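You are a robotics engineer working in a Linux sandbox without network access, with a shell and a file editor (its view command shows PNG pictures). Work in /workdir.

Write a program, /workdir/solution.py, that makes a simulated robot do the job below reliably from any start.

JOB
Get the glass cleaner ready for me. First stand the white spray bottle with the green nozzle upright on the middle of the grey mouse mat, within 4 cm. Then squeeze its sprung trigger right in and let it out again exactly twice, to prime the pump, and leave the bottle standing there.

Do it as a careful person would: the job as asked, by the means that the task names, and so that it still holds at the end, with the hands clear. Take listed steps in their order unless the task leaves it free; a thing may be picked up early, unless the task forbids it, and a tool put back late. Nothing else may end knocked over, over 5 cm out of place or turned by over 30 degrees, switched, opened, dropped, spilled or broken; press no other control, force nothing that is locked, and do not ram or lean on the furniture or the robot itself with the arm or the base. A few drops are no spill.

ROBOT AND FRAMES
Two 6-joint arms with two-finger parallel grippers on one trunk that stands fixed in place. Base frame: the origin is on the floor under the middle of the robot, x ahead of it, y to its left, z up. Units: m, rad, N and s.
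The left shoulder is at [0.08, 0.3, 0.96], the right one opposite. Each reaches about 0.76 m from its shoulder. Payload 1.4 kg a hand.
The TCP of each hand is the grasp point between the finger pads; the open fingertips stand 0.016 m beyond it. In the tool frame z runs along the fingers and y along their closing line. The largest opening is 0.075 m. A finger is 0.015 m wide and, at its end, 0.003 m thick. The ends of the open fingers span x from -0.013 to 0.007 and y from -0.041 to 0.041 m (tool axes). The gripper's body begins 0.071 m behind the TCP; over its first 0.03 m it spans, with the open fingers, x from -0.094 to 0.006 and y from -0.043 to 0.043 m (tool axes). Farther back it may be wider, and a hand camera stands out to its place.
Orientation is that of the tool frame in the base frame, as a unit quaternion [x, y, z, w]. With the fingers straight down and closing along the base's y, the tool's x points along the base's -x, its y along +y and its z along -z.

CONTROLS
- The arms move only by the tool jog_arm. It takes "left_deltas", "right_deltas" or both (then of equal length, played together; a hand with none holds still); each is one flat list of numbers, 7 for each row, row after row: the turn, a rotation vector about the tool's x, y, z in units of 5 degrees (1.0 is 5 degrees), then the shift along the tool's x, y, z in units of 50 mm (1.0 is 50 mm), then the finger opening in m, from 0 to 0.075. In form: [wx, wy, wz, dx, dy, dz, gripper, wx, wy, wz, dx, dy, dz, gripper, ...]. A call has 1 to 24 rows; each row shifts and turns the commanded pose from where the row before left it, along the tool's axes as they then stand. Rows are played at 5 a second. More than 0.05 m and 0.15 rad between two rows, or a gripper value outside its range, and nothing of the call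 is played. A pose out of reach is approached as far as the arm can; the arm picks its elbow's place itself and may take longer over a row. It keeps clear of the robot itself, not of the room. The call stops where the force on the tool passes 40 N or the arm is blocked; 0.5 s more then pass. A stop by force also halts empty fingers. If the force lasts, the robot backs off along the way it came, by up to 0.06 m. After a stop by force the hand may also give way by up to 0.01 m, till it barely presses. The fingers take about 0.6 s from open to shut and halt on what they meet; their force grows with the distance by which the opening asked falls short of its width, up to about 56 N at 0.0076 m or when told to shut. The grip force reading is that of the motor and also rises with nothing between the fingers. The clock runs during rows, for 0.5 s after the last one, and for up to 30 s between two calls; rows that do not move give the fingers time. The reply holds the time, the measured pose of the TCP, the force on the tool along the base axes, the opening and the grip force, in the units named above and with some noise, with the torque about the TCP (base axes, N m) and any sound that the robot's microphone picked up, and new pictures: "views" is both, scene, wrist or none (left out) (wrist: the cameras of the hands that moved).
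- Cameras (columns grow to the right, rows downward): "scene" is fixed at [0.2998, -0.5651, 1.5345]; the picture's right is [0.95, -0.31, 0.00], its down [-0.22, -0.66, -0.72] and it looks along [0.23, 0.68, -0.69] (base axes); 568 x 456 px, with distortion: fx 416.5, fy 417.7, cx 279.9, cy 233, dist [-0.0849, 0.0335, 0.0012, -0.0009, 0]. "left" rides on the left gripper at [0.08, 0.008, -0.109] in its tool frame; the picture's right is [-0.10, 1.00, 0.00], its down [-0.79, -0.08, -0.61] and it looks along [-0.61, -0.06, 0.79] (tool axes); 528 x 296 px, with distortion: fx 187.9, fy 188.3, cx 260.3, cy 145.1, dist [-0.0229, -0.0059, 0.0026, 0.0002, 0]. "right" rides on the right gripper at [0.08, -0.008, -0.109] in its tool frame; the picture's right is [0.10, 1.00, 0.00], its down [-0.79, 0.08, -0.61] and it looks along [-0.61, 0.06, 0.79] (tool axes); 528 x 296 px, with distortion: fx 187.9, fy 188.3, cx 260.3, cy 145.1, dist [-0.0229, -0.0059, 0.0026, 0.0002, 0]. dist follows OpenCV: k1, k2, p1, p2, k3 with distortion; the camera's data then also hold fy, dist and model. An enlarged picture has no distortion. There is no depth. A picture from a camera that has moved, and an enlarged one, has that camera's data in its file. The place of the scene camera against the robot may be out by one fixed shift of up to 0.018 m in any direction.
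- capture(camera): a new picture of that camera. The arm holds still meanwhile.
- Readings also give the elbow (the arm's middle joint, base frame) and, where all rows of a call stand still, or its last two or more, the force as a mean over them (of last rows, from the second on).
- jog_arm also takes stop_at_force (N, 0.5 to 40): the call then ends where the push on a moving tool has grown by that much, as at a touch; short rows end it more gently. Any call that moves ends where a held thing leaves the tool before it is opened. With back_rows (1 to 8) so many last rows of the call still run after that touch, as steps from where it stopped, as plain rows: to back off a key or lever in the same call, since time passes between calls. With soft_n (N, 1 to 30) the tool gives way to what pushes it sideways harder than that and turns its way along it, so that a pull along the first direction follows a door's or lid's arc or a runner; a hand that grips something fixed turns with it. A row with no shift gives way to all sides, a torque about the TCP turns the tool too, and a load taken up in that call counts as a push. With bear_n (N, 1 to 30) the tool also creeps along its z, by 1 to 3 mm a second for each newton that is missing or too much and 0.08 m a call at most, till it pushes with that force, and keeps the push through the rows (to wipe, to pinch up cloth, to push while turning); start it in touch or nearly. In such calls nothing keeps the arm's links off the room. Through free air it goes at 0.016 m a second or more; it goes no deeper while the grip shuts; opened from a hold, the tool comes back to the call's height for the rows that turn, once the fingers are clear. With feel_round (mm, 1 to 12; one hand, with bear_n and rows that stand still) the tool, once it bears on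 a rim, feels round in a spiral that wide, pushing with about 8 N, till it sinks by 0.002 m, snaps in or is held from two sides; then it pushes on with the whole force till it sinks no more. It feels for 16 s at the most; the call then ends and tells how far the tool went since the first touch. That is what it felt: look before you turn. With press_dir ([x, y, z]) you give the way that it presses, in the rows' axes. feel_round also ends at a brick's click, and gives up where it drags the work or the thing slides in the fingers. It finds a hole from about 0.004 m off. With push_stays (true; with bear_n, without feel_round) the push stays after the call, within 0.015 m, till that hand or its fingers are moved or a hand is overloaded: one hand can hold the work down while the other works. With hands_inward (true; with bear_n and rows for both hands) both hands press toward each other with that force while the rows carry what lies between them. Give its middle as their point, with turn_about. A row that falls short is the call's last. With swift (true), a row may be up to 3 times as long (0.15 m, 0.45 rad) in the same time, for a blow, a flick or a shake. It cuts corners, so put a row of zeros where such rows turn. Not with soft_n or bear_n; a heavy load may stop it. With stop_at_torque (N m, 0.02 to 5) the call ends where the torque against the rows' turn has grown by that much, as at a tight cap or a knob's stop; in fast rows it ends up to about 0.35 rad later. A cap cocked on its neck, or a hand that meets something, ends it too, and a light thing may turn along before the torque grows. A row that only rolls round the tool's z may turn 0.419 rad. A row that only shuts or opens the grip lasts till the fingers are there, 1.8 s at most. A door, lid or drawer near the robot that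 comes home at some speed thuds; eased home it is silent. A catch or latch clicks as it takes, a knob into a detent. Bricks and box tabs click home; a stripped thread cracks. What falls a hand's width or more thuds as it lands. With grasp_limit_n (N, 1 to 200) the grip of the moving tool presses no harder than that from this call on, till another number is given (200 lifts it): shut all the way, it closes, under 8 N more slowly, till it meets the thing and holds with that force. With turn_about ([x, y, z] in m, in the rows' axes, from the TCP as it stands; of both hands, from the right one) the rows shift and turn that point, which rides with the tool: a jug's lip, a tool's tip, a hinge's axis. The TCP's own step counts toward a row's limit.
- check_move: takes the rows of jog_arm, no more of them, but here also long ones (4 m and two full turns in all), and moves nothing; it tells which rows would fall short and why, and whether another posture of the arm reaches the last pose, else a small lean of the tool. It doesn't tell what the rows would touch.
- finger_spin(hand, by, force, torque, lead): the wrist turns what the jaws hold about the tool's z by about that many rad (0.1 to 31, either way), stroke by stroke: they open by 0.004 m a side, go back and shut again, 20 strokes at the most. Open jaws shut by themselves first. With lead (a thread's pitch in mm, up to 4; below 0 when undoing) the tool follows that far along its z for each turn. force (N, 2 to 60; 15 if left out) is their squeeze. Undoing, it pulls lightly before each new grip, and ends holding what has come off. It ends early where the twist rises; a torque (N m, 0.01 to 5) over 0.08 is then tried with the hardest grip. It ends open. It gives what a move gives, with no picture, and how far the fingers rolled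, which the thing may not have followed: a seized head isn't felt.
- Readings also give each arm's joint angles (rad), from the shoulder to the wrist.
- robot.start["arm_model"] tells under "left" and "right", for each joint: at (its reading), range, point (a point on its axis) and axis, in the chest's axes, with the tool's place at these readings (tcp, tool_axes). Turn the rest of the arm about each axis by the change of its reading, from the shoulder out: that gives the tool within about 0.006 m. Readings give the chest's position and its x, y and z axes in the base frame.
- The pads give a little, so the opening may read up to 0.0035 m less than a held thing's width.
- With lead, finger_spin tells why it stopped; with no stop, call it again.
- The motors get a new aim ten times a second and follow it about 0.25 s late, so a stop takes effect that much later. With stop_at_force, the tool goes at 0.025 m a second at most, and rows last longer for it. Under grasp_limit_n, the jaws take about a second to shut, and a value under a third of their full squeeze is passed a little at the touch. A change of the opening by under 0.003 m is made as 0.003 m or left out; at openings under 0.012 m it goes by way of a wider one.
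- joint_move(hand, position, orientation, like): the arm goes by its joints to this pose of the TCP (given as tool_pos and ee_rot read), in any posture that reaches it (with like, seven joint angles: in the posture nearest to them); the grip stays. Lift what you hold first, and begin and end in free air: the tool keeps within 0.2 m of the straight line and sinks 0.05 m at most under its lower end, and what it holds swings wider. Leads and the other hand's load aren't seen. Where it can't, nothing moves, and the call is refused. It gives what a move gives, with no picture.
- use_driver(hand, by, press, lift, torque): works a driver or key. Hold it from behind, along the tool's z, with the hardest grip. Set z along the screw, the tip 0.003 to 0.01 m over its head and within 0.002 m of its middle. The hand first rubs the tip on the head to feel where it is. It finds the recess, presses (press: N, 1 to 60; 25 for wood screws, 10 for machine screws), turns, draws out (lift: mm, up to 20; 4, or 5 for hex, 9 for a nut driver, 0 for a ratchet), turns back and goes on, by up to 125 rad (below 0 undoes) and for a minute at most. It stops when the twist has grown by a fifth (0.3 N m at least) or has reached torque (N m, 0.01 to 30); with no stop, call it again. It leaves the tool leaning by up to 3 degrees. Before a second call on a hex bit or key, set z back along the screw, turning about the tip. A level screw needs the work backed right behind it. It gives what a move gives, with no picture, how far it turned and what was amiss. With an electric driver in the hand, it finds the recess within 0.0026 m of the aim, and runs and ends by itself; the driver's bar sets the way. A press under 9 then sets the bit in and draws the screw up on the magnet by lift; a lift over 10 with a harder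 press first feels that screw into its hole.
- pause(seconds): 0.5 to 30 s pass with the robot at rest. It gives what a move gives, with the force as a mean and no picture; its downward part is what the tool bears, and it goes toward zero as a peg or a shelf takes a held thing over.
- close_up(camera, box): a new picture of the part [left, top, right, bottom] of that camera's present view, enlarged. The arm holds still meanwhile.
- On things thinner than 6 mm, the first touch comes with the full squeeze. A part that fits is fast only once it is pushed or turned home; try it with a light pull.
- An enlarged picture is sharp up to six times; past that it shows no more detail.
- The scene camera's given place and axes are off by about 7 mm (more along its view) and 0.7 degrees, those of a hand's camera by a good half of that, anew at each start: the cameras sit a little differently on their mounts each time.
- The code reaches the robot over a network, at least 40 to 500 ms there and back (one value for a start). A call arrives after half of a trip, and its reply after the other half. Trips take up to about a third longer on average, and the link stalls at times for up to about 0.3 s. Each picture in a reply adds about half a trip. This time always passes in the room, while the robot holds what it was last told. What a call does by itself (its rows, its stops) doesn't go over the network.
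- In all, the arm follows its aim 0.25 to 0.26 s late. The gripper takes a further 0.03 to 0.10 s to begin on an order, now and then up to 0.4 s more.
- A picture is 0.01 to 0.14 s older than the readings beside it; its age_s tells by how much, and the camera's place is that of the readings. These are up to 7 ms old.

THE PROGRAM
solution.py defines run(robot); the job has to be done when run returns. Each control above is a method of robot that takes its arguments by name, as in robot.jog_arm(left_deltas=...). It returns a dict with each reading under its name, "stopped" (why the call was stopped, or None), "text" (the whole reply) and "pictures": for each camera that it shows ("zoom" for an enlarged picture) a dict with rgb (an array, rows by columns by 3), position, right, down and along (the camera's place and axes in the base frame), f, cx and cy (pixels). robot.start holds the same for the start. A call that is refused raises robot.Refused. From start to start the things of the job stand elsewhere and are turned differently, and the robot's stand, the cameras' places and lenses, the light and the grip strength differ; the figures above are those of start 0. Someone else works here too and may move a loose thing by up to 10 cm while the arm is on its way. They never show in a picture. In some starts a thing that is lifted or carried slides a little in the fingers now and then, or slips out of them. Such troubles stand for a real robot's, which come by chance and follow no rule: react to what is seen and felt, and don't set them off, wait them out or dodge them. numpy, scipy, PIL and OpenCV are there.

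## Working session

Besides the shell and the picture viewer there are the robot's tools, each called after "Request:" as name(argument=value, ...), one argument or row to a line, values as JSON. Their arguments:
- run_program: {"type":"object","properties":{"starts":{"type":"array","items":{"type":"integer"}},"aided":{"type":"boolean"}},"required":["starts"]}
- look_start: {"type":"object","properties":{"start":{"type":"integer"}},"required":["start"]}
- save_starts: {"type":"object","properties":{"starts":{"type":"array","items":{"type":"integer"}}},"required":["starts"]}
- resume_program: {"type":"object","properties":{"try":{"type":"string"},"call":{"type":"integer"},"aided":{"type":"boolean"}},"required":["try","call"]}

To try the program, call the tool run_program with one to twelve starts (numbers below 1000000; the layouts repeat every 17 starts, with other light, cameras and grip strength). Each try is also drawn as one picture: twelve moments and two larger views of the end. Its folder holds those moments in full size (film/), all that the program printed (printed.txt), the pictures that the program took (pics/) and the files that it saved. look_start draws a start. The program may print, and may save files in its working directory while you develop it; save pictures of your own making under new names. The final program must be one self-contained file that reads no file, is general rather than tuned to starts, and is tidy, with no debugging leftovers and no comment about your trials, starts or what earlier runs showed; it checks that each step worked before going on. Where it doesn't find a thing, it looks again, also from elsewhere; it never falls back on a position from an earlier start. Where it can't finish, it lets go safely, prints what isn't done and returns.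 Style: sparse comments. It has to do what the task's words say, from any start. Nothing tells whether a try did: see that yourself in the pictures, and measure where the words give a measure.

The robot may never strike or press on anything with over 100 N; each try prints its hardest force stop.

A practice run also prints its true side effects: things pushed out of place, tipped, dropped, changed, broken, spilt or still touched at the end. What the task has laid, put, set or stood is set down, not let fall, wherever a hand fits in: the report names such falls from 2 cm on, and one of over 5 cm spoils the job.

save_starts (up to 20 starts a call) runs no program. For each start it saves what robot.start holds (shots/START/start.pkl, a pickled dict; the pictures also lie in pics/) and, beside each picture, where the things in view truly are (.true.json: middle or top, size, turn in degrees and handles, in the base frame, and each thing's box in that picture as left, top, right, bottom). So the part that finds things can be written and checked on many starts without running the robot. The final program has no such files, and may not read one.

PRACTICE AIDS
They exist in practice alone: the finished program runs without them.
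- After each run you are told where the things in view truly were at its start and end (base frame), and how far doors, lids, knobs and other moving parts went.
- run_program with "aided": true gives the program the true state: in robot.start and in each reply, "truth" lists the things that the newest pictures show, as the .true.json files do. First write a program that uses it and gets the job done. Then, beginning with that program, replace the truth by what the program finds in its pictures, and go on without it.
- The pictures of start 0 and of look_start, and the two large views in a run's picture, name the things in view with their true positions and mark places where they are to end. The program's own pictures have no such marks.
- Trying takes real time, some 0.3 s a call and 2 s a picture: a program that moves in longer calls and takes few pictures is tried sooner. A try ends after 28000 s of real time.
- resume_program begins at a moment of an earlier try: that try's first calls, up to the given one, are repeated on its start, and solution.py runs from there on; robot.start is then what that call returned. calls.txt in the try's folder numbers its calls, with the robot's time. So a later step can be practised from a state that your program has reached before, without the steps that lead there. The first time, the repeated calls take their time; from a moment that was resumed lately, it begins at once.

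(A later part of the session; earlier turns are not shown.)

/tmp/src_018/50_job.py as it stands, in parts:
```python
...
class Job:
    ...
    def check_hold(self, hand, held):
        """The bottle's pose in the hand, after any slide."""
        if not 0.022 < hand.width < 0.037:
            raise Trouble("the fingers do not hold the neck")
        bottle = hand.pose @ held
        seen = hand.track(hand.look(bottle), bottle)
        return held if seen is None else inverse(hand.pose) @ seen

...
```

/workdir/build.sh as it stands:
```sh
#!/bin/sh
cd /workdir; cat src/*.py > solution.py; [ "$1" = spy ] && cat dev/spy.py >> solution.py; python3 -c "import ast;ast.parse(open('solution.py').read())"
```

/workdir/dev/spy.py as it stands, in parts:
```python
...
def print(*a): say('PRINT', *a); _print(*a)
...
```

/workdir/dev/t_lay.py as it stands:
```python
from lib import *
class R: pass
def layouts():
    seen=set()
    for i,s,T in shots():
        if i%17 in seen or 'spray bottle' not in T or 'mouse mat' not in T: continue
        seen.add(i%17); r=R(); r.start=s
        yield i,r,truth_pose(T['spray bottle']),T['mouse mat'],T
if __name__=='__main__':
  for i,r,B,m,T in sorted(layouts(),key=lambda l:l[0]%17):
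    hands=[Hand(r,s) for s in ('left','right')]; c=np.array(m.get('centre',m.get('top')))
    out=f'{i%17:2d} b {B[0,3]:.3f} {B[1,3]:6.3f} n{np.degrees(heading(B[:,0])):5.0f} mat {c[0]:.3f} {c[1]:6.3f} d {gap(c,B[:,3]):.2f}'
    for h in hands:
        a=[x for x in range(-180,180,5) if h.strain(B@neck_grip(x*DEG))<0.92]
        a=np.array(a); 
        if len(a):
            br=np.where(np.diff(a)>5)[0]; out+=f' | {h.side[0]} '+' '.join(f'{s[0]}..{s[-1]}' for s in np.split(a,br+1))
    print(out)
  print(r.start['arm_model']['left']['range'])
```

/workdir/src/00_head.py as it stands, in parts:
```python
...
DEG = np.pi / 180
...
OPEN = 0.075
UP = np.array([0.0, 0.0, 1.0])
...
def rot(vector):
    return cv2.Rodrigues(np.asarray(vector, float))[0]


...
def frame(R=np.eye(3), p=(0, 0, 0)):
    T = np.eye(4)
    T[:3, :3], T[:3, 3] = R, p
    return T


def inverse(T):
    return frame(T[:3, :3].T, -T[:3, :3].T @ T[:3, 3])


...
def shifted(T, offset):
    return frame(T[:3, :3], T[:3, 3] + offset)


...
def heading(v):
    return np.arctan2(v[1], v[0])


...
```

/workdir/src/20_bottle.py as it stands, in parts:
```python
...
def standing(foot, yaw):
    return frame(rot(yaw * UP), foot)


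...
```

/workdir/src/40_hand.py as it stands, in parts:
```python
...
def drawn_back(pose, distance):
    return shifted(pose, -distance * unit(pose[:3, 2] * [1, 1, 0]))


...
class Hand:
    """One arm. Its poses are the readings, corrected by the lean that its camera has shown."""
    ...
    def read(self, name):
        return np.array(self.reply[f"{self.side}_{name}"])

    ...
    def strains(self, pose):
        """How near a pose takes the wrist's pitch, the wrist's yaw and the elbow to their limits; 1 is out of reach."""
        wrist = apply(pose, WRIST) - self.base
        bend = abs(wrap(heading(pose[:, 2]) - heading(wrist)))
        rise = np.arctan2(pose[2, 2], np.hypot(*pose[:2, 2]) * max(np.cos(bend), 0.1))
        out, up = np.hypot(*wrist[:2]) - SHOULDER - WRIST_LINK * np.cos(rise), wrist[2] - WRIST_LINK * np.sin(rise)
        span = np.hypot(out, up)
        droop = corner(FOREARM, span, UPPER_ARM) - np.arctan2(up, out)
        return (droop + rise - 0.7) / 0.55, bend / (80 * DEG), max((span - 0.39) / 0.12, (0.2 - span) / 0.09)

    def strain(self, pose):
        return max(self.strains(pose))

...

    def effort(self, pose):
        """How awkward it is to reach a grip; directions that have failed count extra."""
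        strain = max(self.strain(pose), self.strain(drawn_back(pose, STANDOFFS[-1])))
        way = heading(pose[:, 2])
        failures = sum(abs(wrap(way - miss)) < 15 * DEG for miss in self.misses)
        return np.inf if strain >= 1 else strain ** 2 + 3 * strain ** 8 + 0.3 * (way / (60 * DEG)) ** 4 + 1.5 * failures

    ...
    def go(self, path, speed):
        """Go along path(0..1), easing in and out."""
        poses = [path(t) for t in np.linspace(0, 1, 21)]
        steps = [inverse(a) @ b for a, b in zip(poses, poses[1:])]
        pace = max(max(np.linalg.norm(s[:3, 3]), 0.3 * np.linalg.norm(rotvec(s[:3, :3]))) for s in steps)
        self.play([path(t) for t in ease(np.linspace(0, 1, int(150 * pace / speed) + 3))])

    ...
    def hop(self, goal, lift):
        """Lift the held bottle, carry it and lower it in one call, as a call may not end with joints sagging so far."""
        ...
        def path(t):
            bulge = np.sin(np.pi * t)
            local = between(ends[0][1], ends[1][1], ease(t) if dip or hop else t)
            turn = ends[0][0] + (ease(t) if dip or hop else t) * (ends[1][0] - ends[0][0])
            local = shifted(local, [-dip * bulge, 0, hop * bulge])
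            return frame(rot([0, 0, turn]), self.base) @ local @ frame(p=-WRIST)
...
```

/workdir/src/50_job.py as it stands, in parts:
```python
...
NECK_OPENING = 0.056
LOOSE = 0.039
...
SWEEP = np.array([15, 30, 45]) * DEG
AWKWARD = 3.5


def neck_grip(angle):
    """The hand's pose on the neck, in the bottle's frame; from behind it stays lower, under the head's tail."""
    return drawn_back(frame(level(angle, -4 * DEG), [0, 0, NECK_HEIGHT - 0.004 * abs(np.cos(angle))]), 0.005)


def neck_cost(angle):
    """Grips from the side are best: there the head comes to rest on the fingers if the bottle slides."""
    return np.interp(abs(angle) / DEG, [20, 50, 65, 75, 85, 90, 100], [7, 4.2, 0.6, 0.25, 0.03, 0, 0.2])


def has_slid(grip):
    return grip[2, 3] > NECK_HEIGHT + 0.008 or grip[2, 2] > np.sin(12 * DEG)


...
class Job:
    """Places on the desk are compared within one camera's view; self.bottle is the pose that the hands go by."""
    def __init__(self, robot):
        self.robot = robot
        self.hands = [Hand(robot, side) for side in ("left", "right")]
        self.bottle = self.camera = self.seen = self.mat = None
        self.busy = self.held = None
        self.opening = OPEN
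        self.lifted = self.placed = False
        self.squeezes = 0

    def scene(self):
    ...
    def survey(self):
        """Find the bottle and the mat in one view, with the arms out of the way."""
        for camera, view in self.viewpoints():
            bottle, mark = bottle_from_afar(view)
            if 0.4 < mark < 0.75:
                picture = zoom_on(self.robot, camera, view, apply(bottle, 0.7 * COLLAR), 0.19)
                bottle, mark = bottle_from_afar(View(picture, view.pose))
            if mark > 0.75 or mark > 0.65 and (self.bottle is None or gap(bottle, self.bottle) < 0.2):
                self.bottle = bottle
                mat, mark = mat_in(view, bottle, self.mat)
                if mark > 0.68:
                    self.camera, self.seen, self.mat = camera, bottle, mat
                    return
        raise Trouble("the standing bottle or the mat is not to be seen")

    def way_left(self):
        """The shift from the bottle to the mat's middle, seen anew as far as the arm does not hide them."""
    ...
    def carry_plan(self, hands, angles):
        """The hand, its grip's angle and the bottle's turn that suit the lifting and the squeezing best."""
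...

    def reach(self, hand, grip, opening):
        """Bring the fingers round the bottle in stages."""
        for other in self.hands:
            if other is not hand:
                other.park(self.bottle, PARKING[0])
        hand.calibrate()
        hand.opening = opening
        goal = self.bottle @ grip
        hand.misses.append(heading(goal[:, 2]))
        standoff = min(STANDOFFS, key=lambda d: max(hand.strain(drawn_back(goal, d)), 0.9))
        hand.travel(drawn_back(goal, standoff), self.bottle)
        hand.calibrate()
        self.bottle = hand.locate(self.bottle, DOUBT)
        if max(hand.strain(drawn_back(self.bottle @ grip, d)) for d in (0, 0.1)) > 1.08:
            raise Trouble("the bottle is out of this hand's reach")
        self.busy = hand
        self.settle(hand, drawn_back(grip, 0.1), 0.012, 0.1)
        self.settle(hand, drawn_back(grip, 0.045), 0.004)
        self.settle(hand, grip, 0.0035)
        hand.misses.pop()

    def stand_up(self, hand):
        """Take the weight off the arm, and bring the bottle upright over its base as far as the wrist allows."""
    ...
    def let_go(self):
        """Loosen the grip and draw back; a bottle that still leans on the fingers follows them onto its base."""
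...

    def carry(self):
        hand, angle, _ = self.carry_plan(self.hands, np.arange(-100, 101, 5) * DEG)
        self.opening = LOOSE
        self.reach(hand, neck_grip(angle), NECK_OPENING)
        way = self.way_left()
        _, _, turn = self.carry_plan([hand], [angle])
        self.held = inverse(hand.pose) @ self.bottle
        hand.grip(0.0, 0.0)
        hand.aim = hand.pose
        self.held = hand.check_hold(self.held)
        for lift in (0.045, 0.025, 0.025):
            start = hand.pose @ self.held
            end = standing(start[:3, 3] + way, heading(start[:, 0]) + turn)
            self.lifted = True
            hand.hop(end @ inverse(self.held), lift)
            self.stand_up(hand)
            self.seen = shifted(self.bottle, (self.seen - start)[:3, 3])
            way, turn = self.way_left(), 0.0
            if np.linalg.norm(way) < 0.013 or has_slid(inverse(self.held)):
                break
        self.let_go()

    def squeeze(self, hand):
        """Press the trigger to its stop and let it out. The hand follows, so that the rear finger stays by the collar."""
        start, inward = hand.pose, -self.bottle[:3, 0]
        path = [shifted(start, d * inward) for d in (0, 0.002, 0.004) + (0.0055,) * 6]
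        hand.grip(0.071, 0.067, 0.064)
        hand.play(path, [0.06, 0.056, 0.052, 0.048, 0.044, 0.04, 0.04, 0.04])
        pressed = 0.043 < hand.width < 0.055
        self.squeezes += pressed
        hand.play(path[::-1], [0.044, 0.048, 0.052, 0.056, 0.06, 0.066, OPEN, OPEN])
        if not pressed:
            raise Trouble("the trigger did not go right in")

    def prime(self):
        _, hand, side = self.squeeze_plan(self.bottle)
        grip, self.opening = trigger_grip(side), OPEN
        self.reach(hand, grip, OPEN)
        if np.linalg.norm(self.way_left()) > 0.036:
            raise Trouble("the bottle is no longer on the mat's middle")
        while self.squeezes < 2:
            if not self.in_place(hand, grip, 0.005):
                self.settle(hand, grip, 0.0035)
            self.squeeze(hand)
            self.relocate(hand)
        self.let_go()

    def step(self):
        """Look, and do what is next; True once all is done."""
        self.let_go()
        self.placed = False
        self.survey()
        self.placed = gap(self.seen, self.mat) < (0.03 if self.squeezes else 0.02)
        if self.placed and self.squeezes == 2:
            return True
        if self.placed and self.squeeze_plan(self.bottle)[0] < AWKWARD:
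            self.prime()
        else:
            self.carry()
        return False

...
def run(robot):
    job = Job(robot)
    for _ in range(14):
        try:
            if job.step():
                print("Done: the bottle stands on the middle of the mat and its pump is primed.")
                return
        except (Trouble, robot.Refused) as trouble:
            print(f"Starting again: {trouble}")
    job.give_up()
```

View /workdir/dev/f20.png

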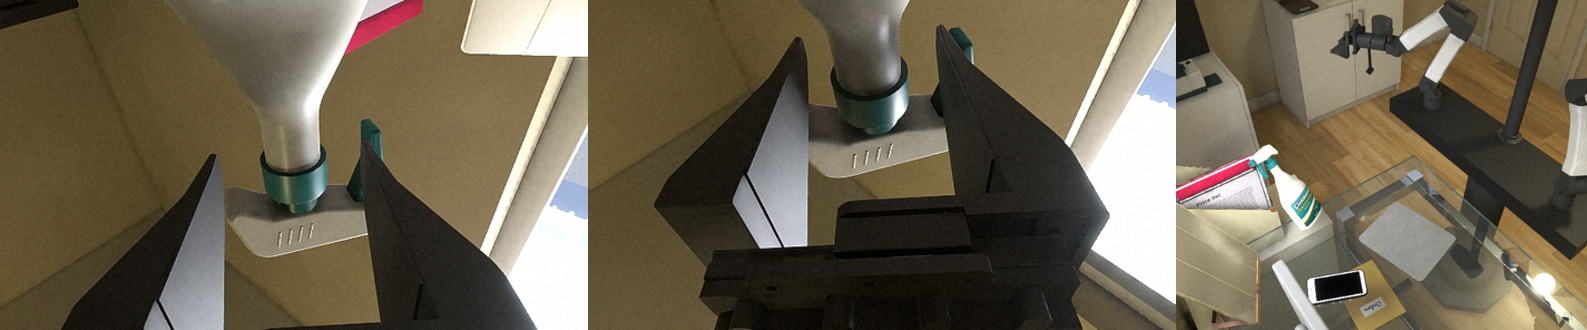

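```bash
cd /workdir && ./build.sh && cat > dev/t_sag.py <<'EOF'
import sys,glob,pickle; sys.path.insert(0,'/workdir')
from t_lay import *
r=next(layouts())[1]; H={s:Hand(r,s) for s in ('left','right')}
rows=[]
for f in sorted(glob.glob('/workdir/runs/0[23]*/log.pkl')):
    if int(f.split('/')[3][:3])<23: continue
    L=[e for e in pickle.load(open(f,'rb')) if e['name']=='jog_arm']
    prev={}
    for e in L:
        s='left' if 'left_deltas' in e['kw'] else 'right'; d=np.reshape(e['kw'][s+'_deltas'],(-1,7)); q=e['r']
        T=frame(Rotation.from_quat(q[s+'_ee_rot']).as_matrix(),q[s+'_tool_pos'])
        if s in prev and d[-1,6]>0.05 and len(d)<14 and T[0,3]>0.45:
            G=prev[s].copy()
            for x in d: G=G@frame(rot(x[:3]*5*DEG),x[3:6]*0.05)
            adv=(G-prev[s])[:3,3]@G[:3,2]
            if 0.02<adv<0.07: rows.append((H[s].strains(G)[2],H[s].strains(G)[1],1000*(T-G)[2,3],1000*np.linalg.norm((T-G)[:2,3]),f.split('/')[3]))
        prev[s]=T
A=np.array([x[:4] for x in rows])
for lo,hi in ((-1,.3),(.3,.5),(.5,.6),(.6,.7),(.7,.8),(.8,.85),(.85,.9),(.9,.95),(.95,1.3)):
    a=A[(A[:,0]>=lo)&(A[:,0]<hi)]
    if len(a): print(lo,hi,len(a),'dz',np.percentile(a[:,2],[0,50,100]).round(1),'dxy max',a[:,3].max().round(1))
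for x in sorted(rows,reverse=True)[:14]: print(np.round(x[:4],2),x[4])
a=A[A[:,1]>0.7]; print('bend>0.7',len(a),a[:,1].max(),np.percentile(a[:,2],[0,50,100]).round(1),a[:,3].max().round(1))
EOF
cd dev && python3 t_sag.py
```

```text
-1 0.3 168 dz [-2.6  0.5 15.9] dxy max 5.2
0.3 0.5 37 dz [-1.4  0.3  2. ] dxy max 4.3
0.5 0.6 10 dz [-0.2  0.2  1.4] dxy max 3.2
0.6 0.7 18 dz [-0.9 -0.   0.6] dxy max 3.1
0.7 0.8 5 dz [-1.5  0.7  2.3] dxy max 1.7
0.8 0.85 3 dz [-0.1  0.9  1. ] dxy max 2.2
0.9 0.95 3 dz [ 0.1  1.7 10.9] dxy max 4.2
0.95 1.3 5 dz [-36.8 -22.2   2. ] dxy max 6.0
[  1.08   0.31 -31.35   5.99] 037_start2009
[  1.03   0.19 -36.8    2.32] 037_start20
[  0.99   0.03 -22.21   0.61] 037_start2009
[0.96 0.5  1.97 0.38] 037_start31
[0.95 0.5  0.21 0.71] 037_start14
[0.92 0.04 1.71 1.31] 025_start34
[ 0.91  0.89 10.89  4.24] 029_start3
[0.9  0.78 0.12 0.38] 037_start19
[0.84 0.95 1.02 2.17] 029_start3
[0.81 0.33 0.86 1.08] 032_start116
[ 0.81  0.7  -0.11  1.29] 033_start2
[0.77 0.26 0.73 0.56] 023_start48
[0.75 0.33 0.48 1.13] 037_start2009
[0.73 0.82 2.34 1.49] 037_start19
bend>0.7 14 0.9502779176842667 [-0.4  0.6 15.9] 4.3
```

```bash
cd /workdir && python3 - <<'EOF'
p='src/40_hand.py'; s=open(p).read()
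s=s.replace("max((span - 0.39) / 0.12, (0.2 - span) / 0.09)","max((span - 0.385) / 0.12, (0.2 - span) / 0.09)")
old='''    def effort(self, pose):
'''
new='''    def reaches(self, pose):
        return self.strain(pose) < 1 and self.strain(drawn_back(pose, 0.1)) < 1.08

    def effort(self, pose):
'''
assert old in s; s=s.replace(old,new); open(p,'w').write(s)

p='src/50_job.py'; s=open(p).read()
for old,new in [
('''    def reach(self, hand, grip, opening):
        """Bring the fingers round the bottle in stages."""
''','''    def reach(self, hand, grips, opening):
        """Bring the fingers round the bottle in stages, in the first of the grips that proves to be within reach."""
'''),
('''        goal = self.bottle @ grip
        hand.misses.append''','''        goal = self.bottle @ grips[0]
        hand.misses.append'''),
('''        if max(hand.strain(drawn_back(self.bottle @ grip, d)) for d in (0, 0.1)) > 1.08:
''','''        grip = next((g for g in grips if hand.reaches(self.bottle @ g)), None)
        if grip is None:
'''),
('''        self.reach(hand, neck_grip(angle), NECK_OPENING)
        way = self.way_left()
        _, _, turn = self.carry_plan([hand], [angle])
        self.held = inverse(hand.pose) @ self.bottle
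''','''        self.reach(hand, [neck_grip(part * angle) for part in (1, 0.92, 0.84, 0.76)], NECK_OPENING)
        way = self.way_left()
        self.held = inverse(hand.pose) @ self.bottle
        _, _, turn = self.carry_plan([hand], [heading(inverse(self.held)[:, 2])])
'''),
("self.reach(hand, grip, OPEN)","self.reach(hand, [grip], OPEN)"),
]:
    assert old in s, old; s=s.replace(old,new)
open(p,'w').write(s)
EOF
./build.sh; cat > dev/t_noise.py <<'EOF'
from t_lay import *
from collections import Counter
rng=np.random.default_rng(0)
for i,r,B,m,T in sorted(layouts(),key=lambda l:l[0]%17):
    j=Job(r); c=Counter()
    for k in range(24):
        e=np.r_[rng.normal(0,0.011,2),0]
        j.bottle=shifted(B,e); j.mat=shifted(frame(p=m.get('centre',m.get('top'))),e)
        h,a,turn=j.carry_plan(j.hands,np.arange(-100,101,5)*DEG); c[f'{h.side[0]}{a/DEG:.0f}']+=1
    print(i%17,dict(c))
EOF
cd dev && python3 t_noise.py
```

```text
0 {'l65': 15, 'r90': 4, 'l75': 3, 'l70': 2}
1 {'r65': 24}
2 {'r65': 17, 'r60': 7}
3 {'r-65': 17, 'l-85': 3, 'l-75': 3, 'r-60': 1}
4 {'r90': 24}
5 {'r85': 16, 'r80': 3, 'r75': 5}
6 {'r-80': 10, 'r-85': 11, 'r-90': 3}
7 {'r65': 8, 'r70': 16}
8 {'r-80': 20, 'r-75': 4}
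9 {'r95': 20, 'r100': 4}
10 {'l-95': 2, 'r-75': 4, 'r-85': 14, 'r-80': 4}
11 {'r100': 12, 'r90': 3, 'r95': 9}
12 {'r75': 17, 'r70': 7}
13 {'r55': 4, 'r60': 20}
14 {'r-55': 5, 'l-95': 2, 'l-85': 4, 'r-60': 3, 'r-45': 5, 'l-80': 3, 'r-65': 2}
15 {'r-70': 11, 'r-65': 6, 'r-75': 7}
16 {'r65': 24}
```

```bash
cd /workdir && python3 - <<'EOF'
p='src/50_job.py'; s=open(p).read()
i=s.index("    def carry(self):"); j=s.index("    def squeeze(self, hand):")
s=s[:i]+'''    def turn_round(self, hand, turn):
        """Turn the gripped bottle where it stands, so that it can be taken from the side."""
        grip = inverse(self.bottle) @ hand.pose
        hand.go(lambda t: self.bottle @ frame(rot(t * turn * UP)) @ grip, 0.08)
        self.stand_up(hand)

    def carry(self, hand, way, turn):
        for lift in (0.045, 0.025, 0.025):
            start = hand.pose @ self.held
            end = standing(start[:3, 3] + way, heading(start[:, 0]) + turn)
            self.lifted = True
            hand.hop(end @ inverse(self.held), lift)
            self.stand_up(hand)
            self.seen = shifted(self.bottle, (self.seen - start)[:3, 3])
            way, turn = self.way_left(), 0.0
            if np.linalg.norm(way) < 0.013 or has_slid(inverse(self.held)):
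                return

    def place(self):
        hand, angle, _ = self.carry_plan(self.hands, np.arange(-100, 101, 5) * DEG)
        self.opening = LOOSE
        self.reach(hand, [neck_grip(part * angle) for part in (1, 0.92, 0.84, 0.76)], NECK_OPENING)
        way, grip = self.way_left(), inverse(self.bottle) @ hand.pose
        angle = heading(grip[:, 2])
        _, _, turn = self.carry_plan([hand], [angle])
        twists = [t for t in -np.sign(angle) * TWISTS if hand.reaches(self.bottle @ neck_grip(angle + t))]
        self.held = inverse(grip)
        hand.grip(0.0, 0.0)
        hand.aim = hand.pose
        self.held = hand.check_hold(self.held)
        if abs(angle) < SECURE and twists:
            self.turn_round(hand, twists[0])
        else:
            self.carry(hand, way, turn)
        self.let_go()

'''+s[j:]
for old,new in [
("            self.carry()\n","            self.place()\n"),
("AWKWARD = 3.5\n","TWISTS = np.array([40, 30, 20]) * DEG\nSECURE = 58 * DEG\nAWKWARD = 3.5\n"),
("[20, 50, 65, 75, 85, 90, 100], [7, 4.2, 0.6, 0.25, 0.03, 0, 0.2]","[20, 40, 60, 65, 75, 85, 90, 100], [5, 2.4, 2.4, 0.7, 0.25, 0.03, 0, 0.2]"),
]:
    assert old in s, old; s=s.replace(old,new)
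open(p,'w').write(s)
EOF
./build.sh; (cd dev && python3 t_noise.py | grep -E "^(0|1|2|3|13|14|15|16) "); ./build.sh spy
```

```text
0 {'l65': 15, 'r90': 4, 'l75': 3, 'l70': 2}
1 {'r65': 24}
2 {'r45': 18, 'r40': 3, 'r50': 1, 'r65': 2}
3 {'r-40': 22, 'r-45': 2}
13 {'r40': 15, 'r45': 9}
14 {'r-40': 14, 'r-45': 7, 'r-50': 2, 'r-65': 1}
15 {'r-70': 8, 'r-75': 12, 'r-65': 4}
16 {'r65': 24}
```

Request:
run_program(
  starts=[14,20,115,19],
  aided=true,
)

```text
start 14: the program ran to its end; ended at 285 s after 95 calls; force stops 0; side effects: none; picture: runs/038_start14/film.png
truly, at the start (base frame, m): spray bottle middle [0.752, -0.033, 0.935], turned -131.0 degrees; mouse mat middle [0.519, 0.232, 0.802], turned 79.0 degrees; spray bottle trigger middle [0.776, -0.005, 1.025], turned to -0.0 degrees (shut 0.0, open 20.0); mobile phone middle [0.75, 0.158, 0.805], turned -115.0 degrees; yellow order book cover middle [0.651, 0.151, 0.63], turned to -0.0 degrees (shut 0.0, open 185.0); yellow order book middle [0.647, 0.15, 0.625], turned -6.0 degrees; dial middle [0.78, 0.39, 0.848], turned to 0.0 degrees (shut 0.0, open 355.0); timer middle [0.78, 0.39, 0.817], turned -100.0 degrees
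truly, at the end (base frame, m): spray bottle middle [0.509, 0.233, 0.938], turned -49.0 degrees; mouse mat middle [0.519, 0.232, 0.802], turned 79.0 degrees; spray bottle trigger middle [0.485, 0.26, 1.029], turned to -0.0 degrees (shut 0.0, open 20.0)
truly, parts that move: spray bottle trigger turns from 0 (shut) to 20 (open) degrees: -0 at the start, -0 to 20 on the way, -0 at the end; yellow order book cover turns from 0 (shut) to 185 (open) degrees: -0 at the start, -0 to -0 on the way, -0 at the end; dial turns from 0 (shut) to 355 (open) degrees: 0 at the start, 0 to 0 on the way, 0 at the end; red hardback notebook cover turns from 0 (shut) to 185 (open) degrees: -0 at the start, -0 to -0 on the way, -0 at the end; lilac notebook cover turns from 0 (shut) to 180 (open) degrees: 0 at the start, 0 to 0 on the way, 0 at the end; white notebook cover turns from 0 (shut) to 180 (open) degrees: 0 at the start, 0 to 0 on the way, 0 at the end; maroon notebook cover turns from 0 (shut) to 180 (open) degrees: 0 at the start, 0 to 0 on the way, 0 at the end; small brown notebook cover turns from 0 (shut) to 180 (open) degrees: -0 at the start, -0 to -0 on the way, -0 at the end
Done: the bottle stands on the middle of the mat and its pump is primed.

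start 20: the program ran to its end; ended at 184 s after 76 calls; force stops 0; side effects: none; picture: runs/038_start20/film.png
truly, at the start (base frame, m): spray bottle middle [0.692, -0.116, 0.935], turned -150.0 degrees; mouse mat middle [0.498, 0.096, 0.802], turned 105.0 degrees; spray bottle trigger middle [0.724, -0.097, 1.025], turned to -0.0 degrees (shut 0.0, open 20.0); dial middle [0.78, 0.34, 0.848], turned to 0.0 degrees (shut 0.0, open 355.0); timer middle [0.78, 0.34, 0.817], turned -100.0 degrees; mobile phone middle [0.75, 0.108, 0.805], turned -115.0 degrees; yellow order book cover middle [0.651, 0.101, 0.63], turned to -0.0 degrees (shut 0.0, open 185.0); yellow order book middle [0.647, 0.1, 0.625], turned -6.0 degrees
truly, at the end (base frame, m): spray bottle middle [0.493, 0.096, 0.938], turned -57.0 degrees; mouse mat middle [0.498, 0.096, 0.802], turned 105.0 degrees; spray bottle trigger middle [0.473, 0.127, 1.029], turned to -0.0 degrees (shut 0.0, open 20.0)
truly, parts that move: spray bottle trigger turns from 0 (shut) to 20 (open) degrees: -0 at the start, -0 to 20 on the way, -0 at the end; dial turns from 0 (shut) to 355 (open) degrees: 0 at the start, 0 to 0 on the way, 0 at the end; yellow order book cover turns from 0 (shut) to 185 (open) degrees: -0 at the start, -0 to -0 on the way, -0 at the end; red hardback notebook cover turns from 0 (shut) to 185 (open) degrees: -0 at the start, -0 to -0 on the way, -0 at the end; maroon notebook cover turns from 0 (shut) to 180 (open) degrees: 0 at the start, 0 to 0 on the way, 0 at the end; white notebook cover turns from 0 (shut) to 180 (open) degrees: 0 at the start, 0 to 0 on the way, 0 at the end; red diary cover turns from 0 (shut) to 185 (open) degrees: -0 at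 the start, -0 to -0 on the way, -0 at the end; small brown notebook cover turns from 0 (shut) to 180 (open) degrees: -0 at the start, -0 to -0 on the way, -0 at the end
Done: the bottle stands on the middle of the mat and its pump is primed.

start 115: the program ran to its end; ended at 171 s after 71 calls; force stops 0; side effects: none; picture: runs/038_start115/film.png
truly, at the start (base frame, m): spray bottle middle [0.685, -0.082, 0.935], turned -170.0 degrees; mouse mat middle [0.491, 0.216, 0.802], turned 44.0 degrees; spray bottle trigger middle [0.722, -0.075, 1.025], turned to -0.0 degrees (shut 0.0, open 20.0); dial middle [0.78, 0.34, 0.848], turned to 0.0 degrees (shut 0.0, open 355.0); timer middle [0.78, 0.34, 0.817], turned -100.0 degrees; mobile phone middle [0.75, 0.108, 0.805], turned -115.0 degrees; yellow order book cover middle [0.651, 0.101, 0.63], turned to -0.0 degrees (shut 0.0, open 185.0); yellow order book middle [0.647, 0.1, 0.625], turned -6.0 degrees
truly, at the end (base frame, m): spray bottle middle [0.488, 0.208, 0.938], turned 132.0 degrees; mouse mat middle [0.491, 0.216, 0.802], turned 44.0 degrees; spray bottle trigger middle [0.513, 0.181, 1.029], turned to -0.0 degrees (shut 0.0, open 20.0); keyboard middle [0.65, 0.665, 0.813], turned -88.0 degrees
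truly, parts that move: spray bottle trigger turns from 0 (shut) to 20 (open) degrees: -0 at the start, -0 to 20 on the way, -0 at the end; dial turns from 0 (shut) to 355 (open) degrees: 0 at the start, 0 to 0 on the way, 0 at the end; yellow order book cover turns from 0 (shut) to 185 (open) degrees: -0 at the start, -0 to -0 on the way, -0 at the end; red hardback notebook cover turns from 0 (shut) to 185 (open) degrees: -0 at the start, -0 to -0 on the way, -0 at the end; lilac notebook cover turns from 0 (shut) to 180 (open) degrees: 0 at the start, 0 to 0 on the way, 0 at the end; white notebook cover turns from 0 (shut) to 180 (open) degrees: 0 at the start, 0 to 0 on the way, 0 at the end; red diary cover turns from 0 (shut) to 185 (open) degrees: -0 at the start, -0 to -0 on the way, -0 at the end; tablet cover turns from 0 (shut) to 180 (open) degrees: -0 at the start, -0 to -0 on the way, -0 at the end
Done: the bottle stands on the middle of the mat and its pump is primed.

start 19: the program ran to its end; ended at 223 s after 86 calls; force stops 0; side effects: none; picture: runs/038_start19/film.png
truly, at the start (base frame, m): spray bottle middle [0.71, -0.129, 0.935], turned 180.0 degrees; mouse mat middle [0.521, 0.106, 0.802], turned -97.0 degrees; spray bottle trigger middle [0.746, -0.129, 1.025], turned to -0.0 degrees (shut 0.0, open 20.0); dial middle [0.78, 0.34, 0.848], turned to 0.0 degrees (shut 0.0, open 355.0); timer middle [0.78, 0.34, 0.817], turned -100.0 degrees; mobile phone middle [0.75, 0.108, 0.805], turned -115.0 degrees; yellow order book cover middle [0.651, 0.101, 0.63], turned to -0.0 degrees (shut 0.0, open 185.0); yellow order book middle [0.647, 0.1, 0.625], turned -6.0 degrees
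truly, at the end (base frame, m): spray bottle middle [0.518, 0.098, 0.938], turned 120.0 degrees; mouse mat middle [0.521, 0.106, 0.802], turned -97.0 degrees; spray bottle trigger middle [0.536, 0.067, 1.029], turned to -0.0 degrees (shut 0.0, open 20.0)
truly, parts that move: spray bottle trigger turns from 0 (shut) to 20 (open) degrees: -0 at the start, -0 to 20 on the way, -0 at the end; dial turns from 0 (shut) to 355 (open) degrees: 0 at the start, 0 to 0 on the way, 0 at the end; yellow order book cover turns from 0 (shut) to 185 (open) degrees: -0 at the start, -0 to -0 on the way, -0 at the end; red hardback notebook cover turns from 0 (shut) to 185 (open) degrees: -0 at the start, -0 to -0 on the way, -0 at the end; maroon notebook cover turns from 0 (shut) to 180 (open) degrees: 0 at the start, 0 to 0 on the way, 0 at the end; white notebook cover turns from 0 (shut) to 180 (open) degrees: 0 at the start, 0 to 0 on the way, 0 at the end; red diary cover turns from 0 (shut) to 185 (open) degrees: -0 at the start, -0 to -0 on the way, -0 at the end; small brown notebook cover turns from 0 (shut) to 180 (open) degrees: -0 at the start, -0 to -0 on the way, -0 at the end
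Done: the bottle stands on the middle of the mat and its pump is primed.
```

```bash
cd /workdir && for s in 14 20 115 19; do echo "== $s"; grep -E "^plan|^#[0-9]+ t.*/0 |slid|true" runs/038_start$s/spy.txt | awk '/true/{k=$0; sub(/^#[0-9]+ +/,"",k); sub(/ trig.*/,"",k); if(k!=p)print "   "k; p=k; next} /slid/{next} {print}' | cut -c1-92 | grep -v " n[2-6] " | head -13; done
```

```text
== 14
   true [752. -33. 935.] yaw 49.0 tilt 0
plan right grip -45 turn 70 from [748.2 -33.8 803. ] 49
plan right grip -45 turn 70 from [748.6 -37.6 816. ] 50
   true [752. -32. 936.] yaw 45.0 tilt 1
#17 t46 r n21 p [749.2 -45.2 998.9] F [-9.2 -2.5 -0.3] w30.2/0 f60   
   true [760. -41. 936.] yaw 83.0 tilt 1
   true [760. -44. 935.] yaw 83.0 tilt 1
   true [759. -45. 935.] yaw 83.0 tilt 0
plan right grip -75 turn 50 from [757.2 -46.6 803. ] 83
plan right grip -76 turn 30 from [755.8 -50.1 814.4] 84
#41 t120 r n24 p [ 519.3  220.9 1031.6] F [-0.7  0.3  5.1] w32.8/0 f60   
   true [522. 218. 940.] yaw 137.0 tilt 8
   true [511. 205. 939.] yaw 137.0 tilt 1
== 20
   true [ 692. -116.  935.] yaw 30.0 tilt 0
plan right grip -40 turn 70 from [ 689.4 -102.8  803. ] 30
plan right grip -39 turn 70 from [ 694.4 -117.   802.1] 27
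#17 t42 r n21 p [ 693.2 -118.8  983.7] F [-4.1 -0.4  0.8] w30.3/0 f59   
   true [ 691. -117.  935.] yaw 69.0 tilt 0
   true [ 691. -117.  935.] yaw 70.0 tilt 0
plan right grip -80 turn 50 from [ 690.4 -102.   803. ] 70
plan right grip -80 turn 50 from [ 694.4 -119.2  801.3] 68
#39 t93 r n24 p [505.3  88.8 998.6] F [-2.8 -4.2  1.4] w32.0/0 f59   
   true [498.  88. 939.] yaw 120.0 tilt 4
   true [492.  84. 939.] yaw 119.0 tilt 1
#45 t107 r n24 p [501.1 100.5 998.7] F [ 0.1 -0.1  0.7] w32.0/0 f59   
   true [497.  99. 939.] yaw 119.0 tilt 1
== 115
   true [685. -82. 935.] yaw 10.0 tilt 0
plan right grip 40 turn -40 from [ 667.5 -106.5  803. ] 10
plan right grip 40 turn -40 from [679.8 -78.9 807.5] 11
   true [687. -81. 936.] yaw 14.0 tilt 1
#16 t37 r n21 p [673.6 -68.9 991. ] F [-2.5 -1.4  0. ] w30.0/0 f60   
   true [680. -67. 935.] yaw -22.0 tilt 1
   true [681. -65. 935.] yaw -23.0 tilt 1
   true [678. -66. 935.] yaw -23.0 tilt 0
plan right grip 75 turn -20 from [659.3 -89.8 803. ] -23
plan right grip 75 turn -20 from [671.9 -61.3 808.1] -24
#37 t91 r n24 p [495.4 225.9 998.9] F [-2.4 -3.6  0.7] w30.2/0 f60   
   true [498. 221. 940.] yaw -45.0 tilt 6
   true [494. 218. 940.] yaw -45.0 tilt 4
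== 19
   true [ 710. -129.  935.] yaw 0.0 tilt 0
plan right grip 45 turn -30 from [ 720.  -140.1  803. ] -1
plan right grip 45 turn -30 from [ 724.5 -126.   791. ] -0
   true [ 710. -130.  936.] yaw 3.0 tilt 1
#16 t42 r n21 p [ 722.1 -121.7  971.3] F [-0.9  0.  -0.2] w30.1/0 f60   
   true [ 709. -120.  936.] yaw -35.0 tilt 2
   true [ 708. -118.  936.] yaw -35.0 tilt 1
   true [ 706. -116.  935.] yaw -34.0 tilt 0
plan right grip 75 turn -20 from [ 716.1 -124.8  803. ] -35
plan right grip 75 turn -20 from [ 721.1 -112.6  790.4] -35
   true [ 707. -116.  935.] yaw -34.0 tilt 0
#37 t96 r n24 p [538.8 106.6 982.3] F [0.5 0.5 0.2] w30.7/0 f59   
   true [524. 104. 939.] yaw -56.0 tilt 2
```

```bash
cd /workdir && python3 - <<'EOF'
p='src/50_job.py'; s=open(p).read()
for old,new in [
("        self.squeezes = 0\n","        self.squeezes = self.vain_surveys = 0\n"),
('''                    self.camera, self.seen, self.mat = camera, bottle, mat
                    return
''','''                    self.camera, self.seen, self.mat, self.vain_surveys = camera, bottle, mat, 0
                    return
        self.vain_surveys += 1
'''),
('''            print(f"Starting again: {trouble}")
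''','''            print(f"Setback: {trouble}")
            if job.vain_surveys == 3:
                break
'''),
]:
    assert old in s, old; s=s.replace(old,new)
open(p,'w').write(s)
EOF
./build.sh && cp solution.py dev/final_v3.py && tail -16 solution.py && grep -c "truth\|pickle\|Spy" solution.py; python3 -c "print([(s,s%17) for s in range(3400,3417)])"
```

```text
        if self.squeezes < 2:
            print(f"Not done: the trigger was squeezed {self.squeezes} of 2 times.")


def run(robot):
    job = Job(robot)
    for _ in range(14):
        try:
            if job.step():
                print("Done: the bottle stands on the middle of the mat and its pump is primed.")
                return
        except (Trouble, robot.Refused) as trouble:
            print(f"Setback: {trouble}")
            if job.vain_surveys == 3:
                break
    job.give_up()
0
[(3400, 0), (3401, 1), (3402, 2), (3403, 3), (3404, 4), (3405, 5), (3406, 6), (3407, 7), (3408, 8), (3409, 9), (3410, 10), (3411, 11), (3412, 12), (3413, 13), (3414, 14), (3415, 15), (3416, 16)]
```

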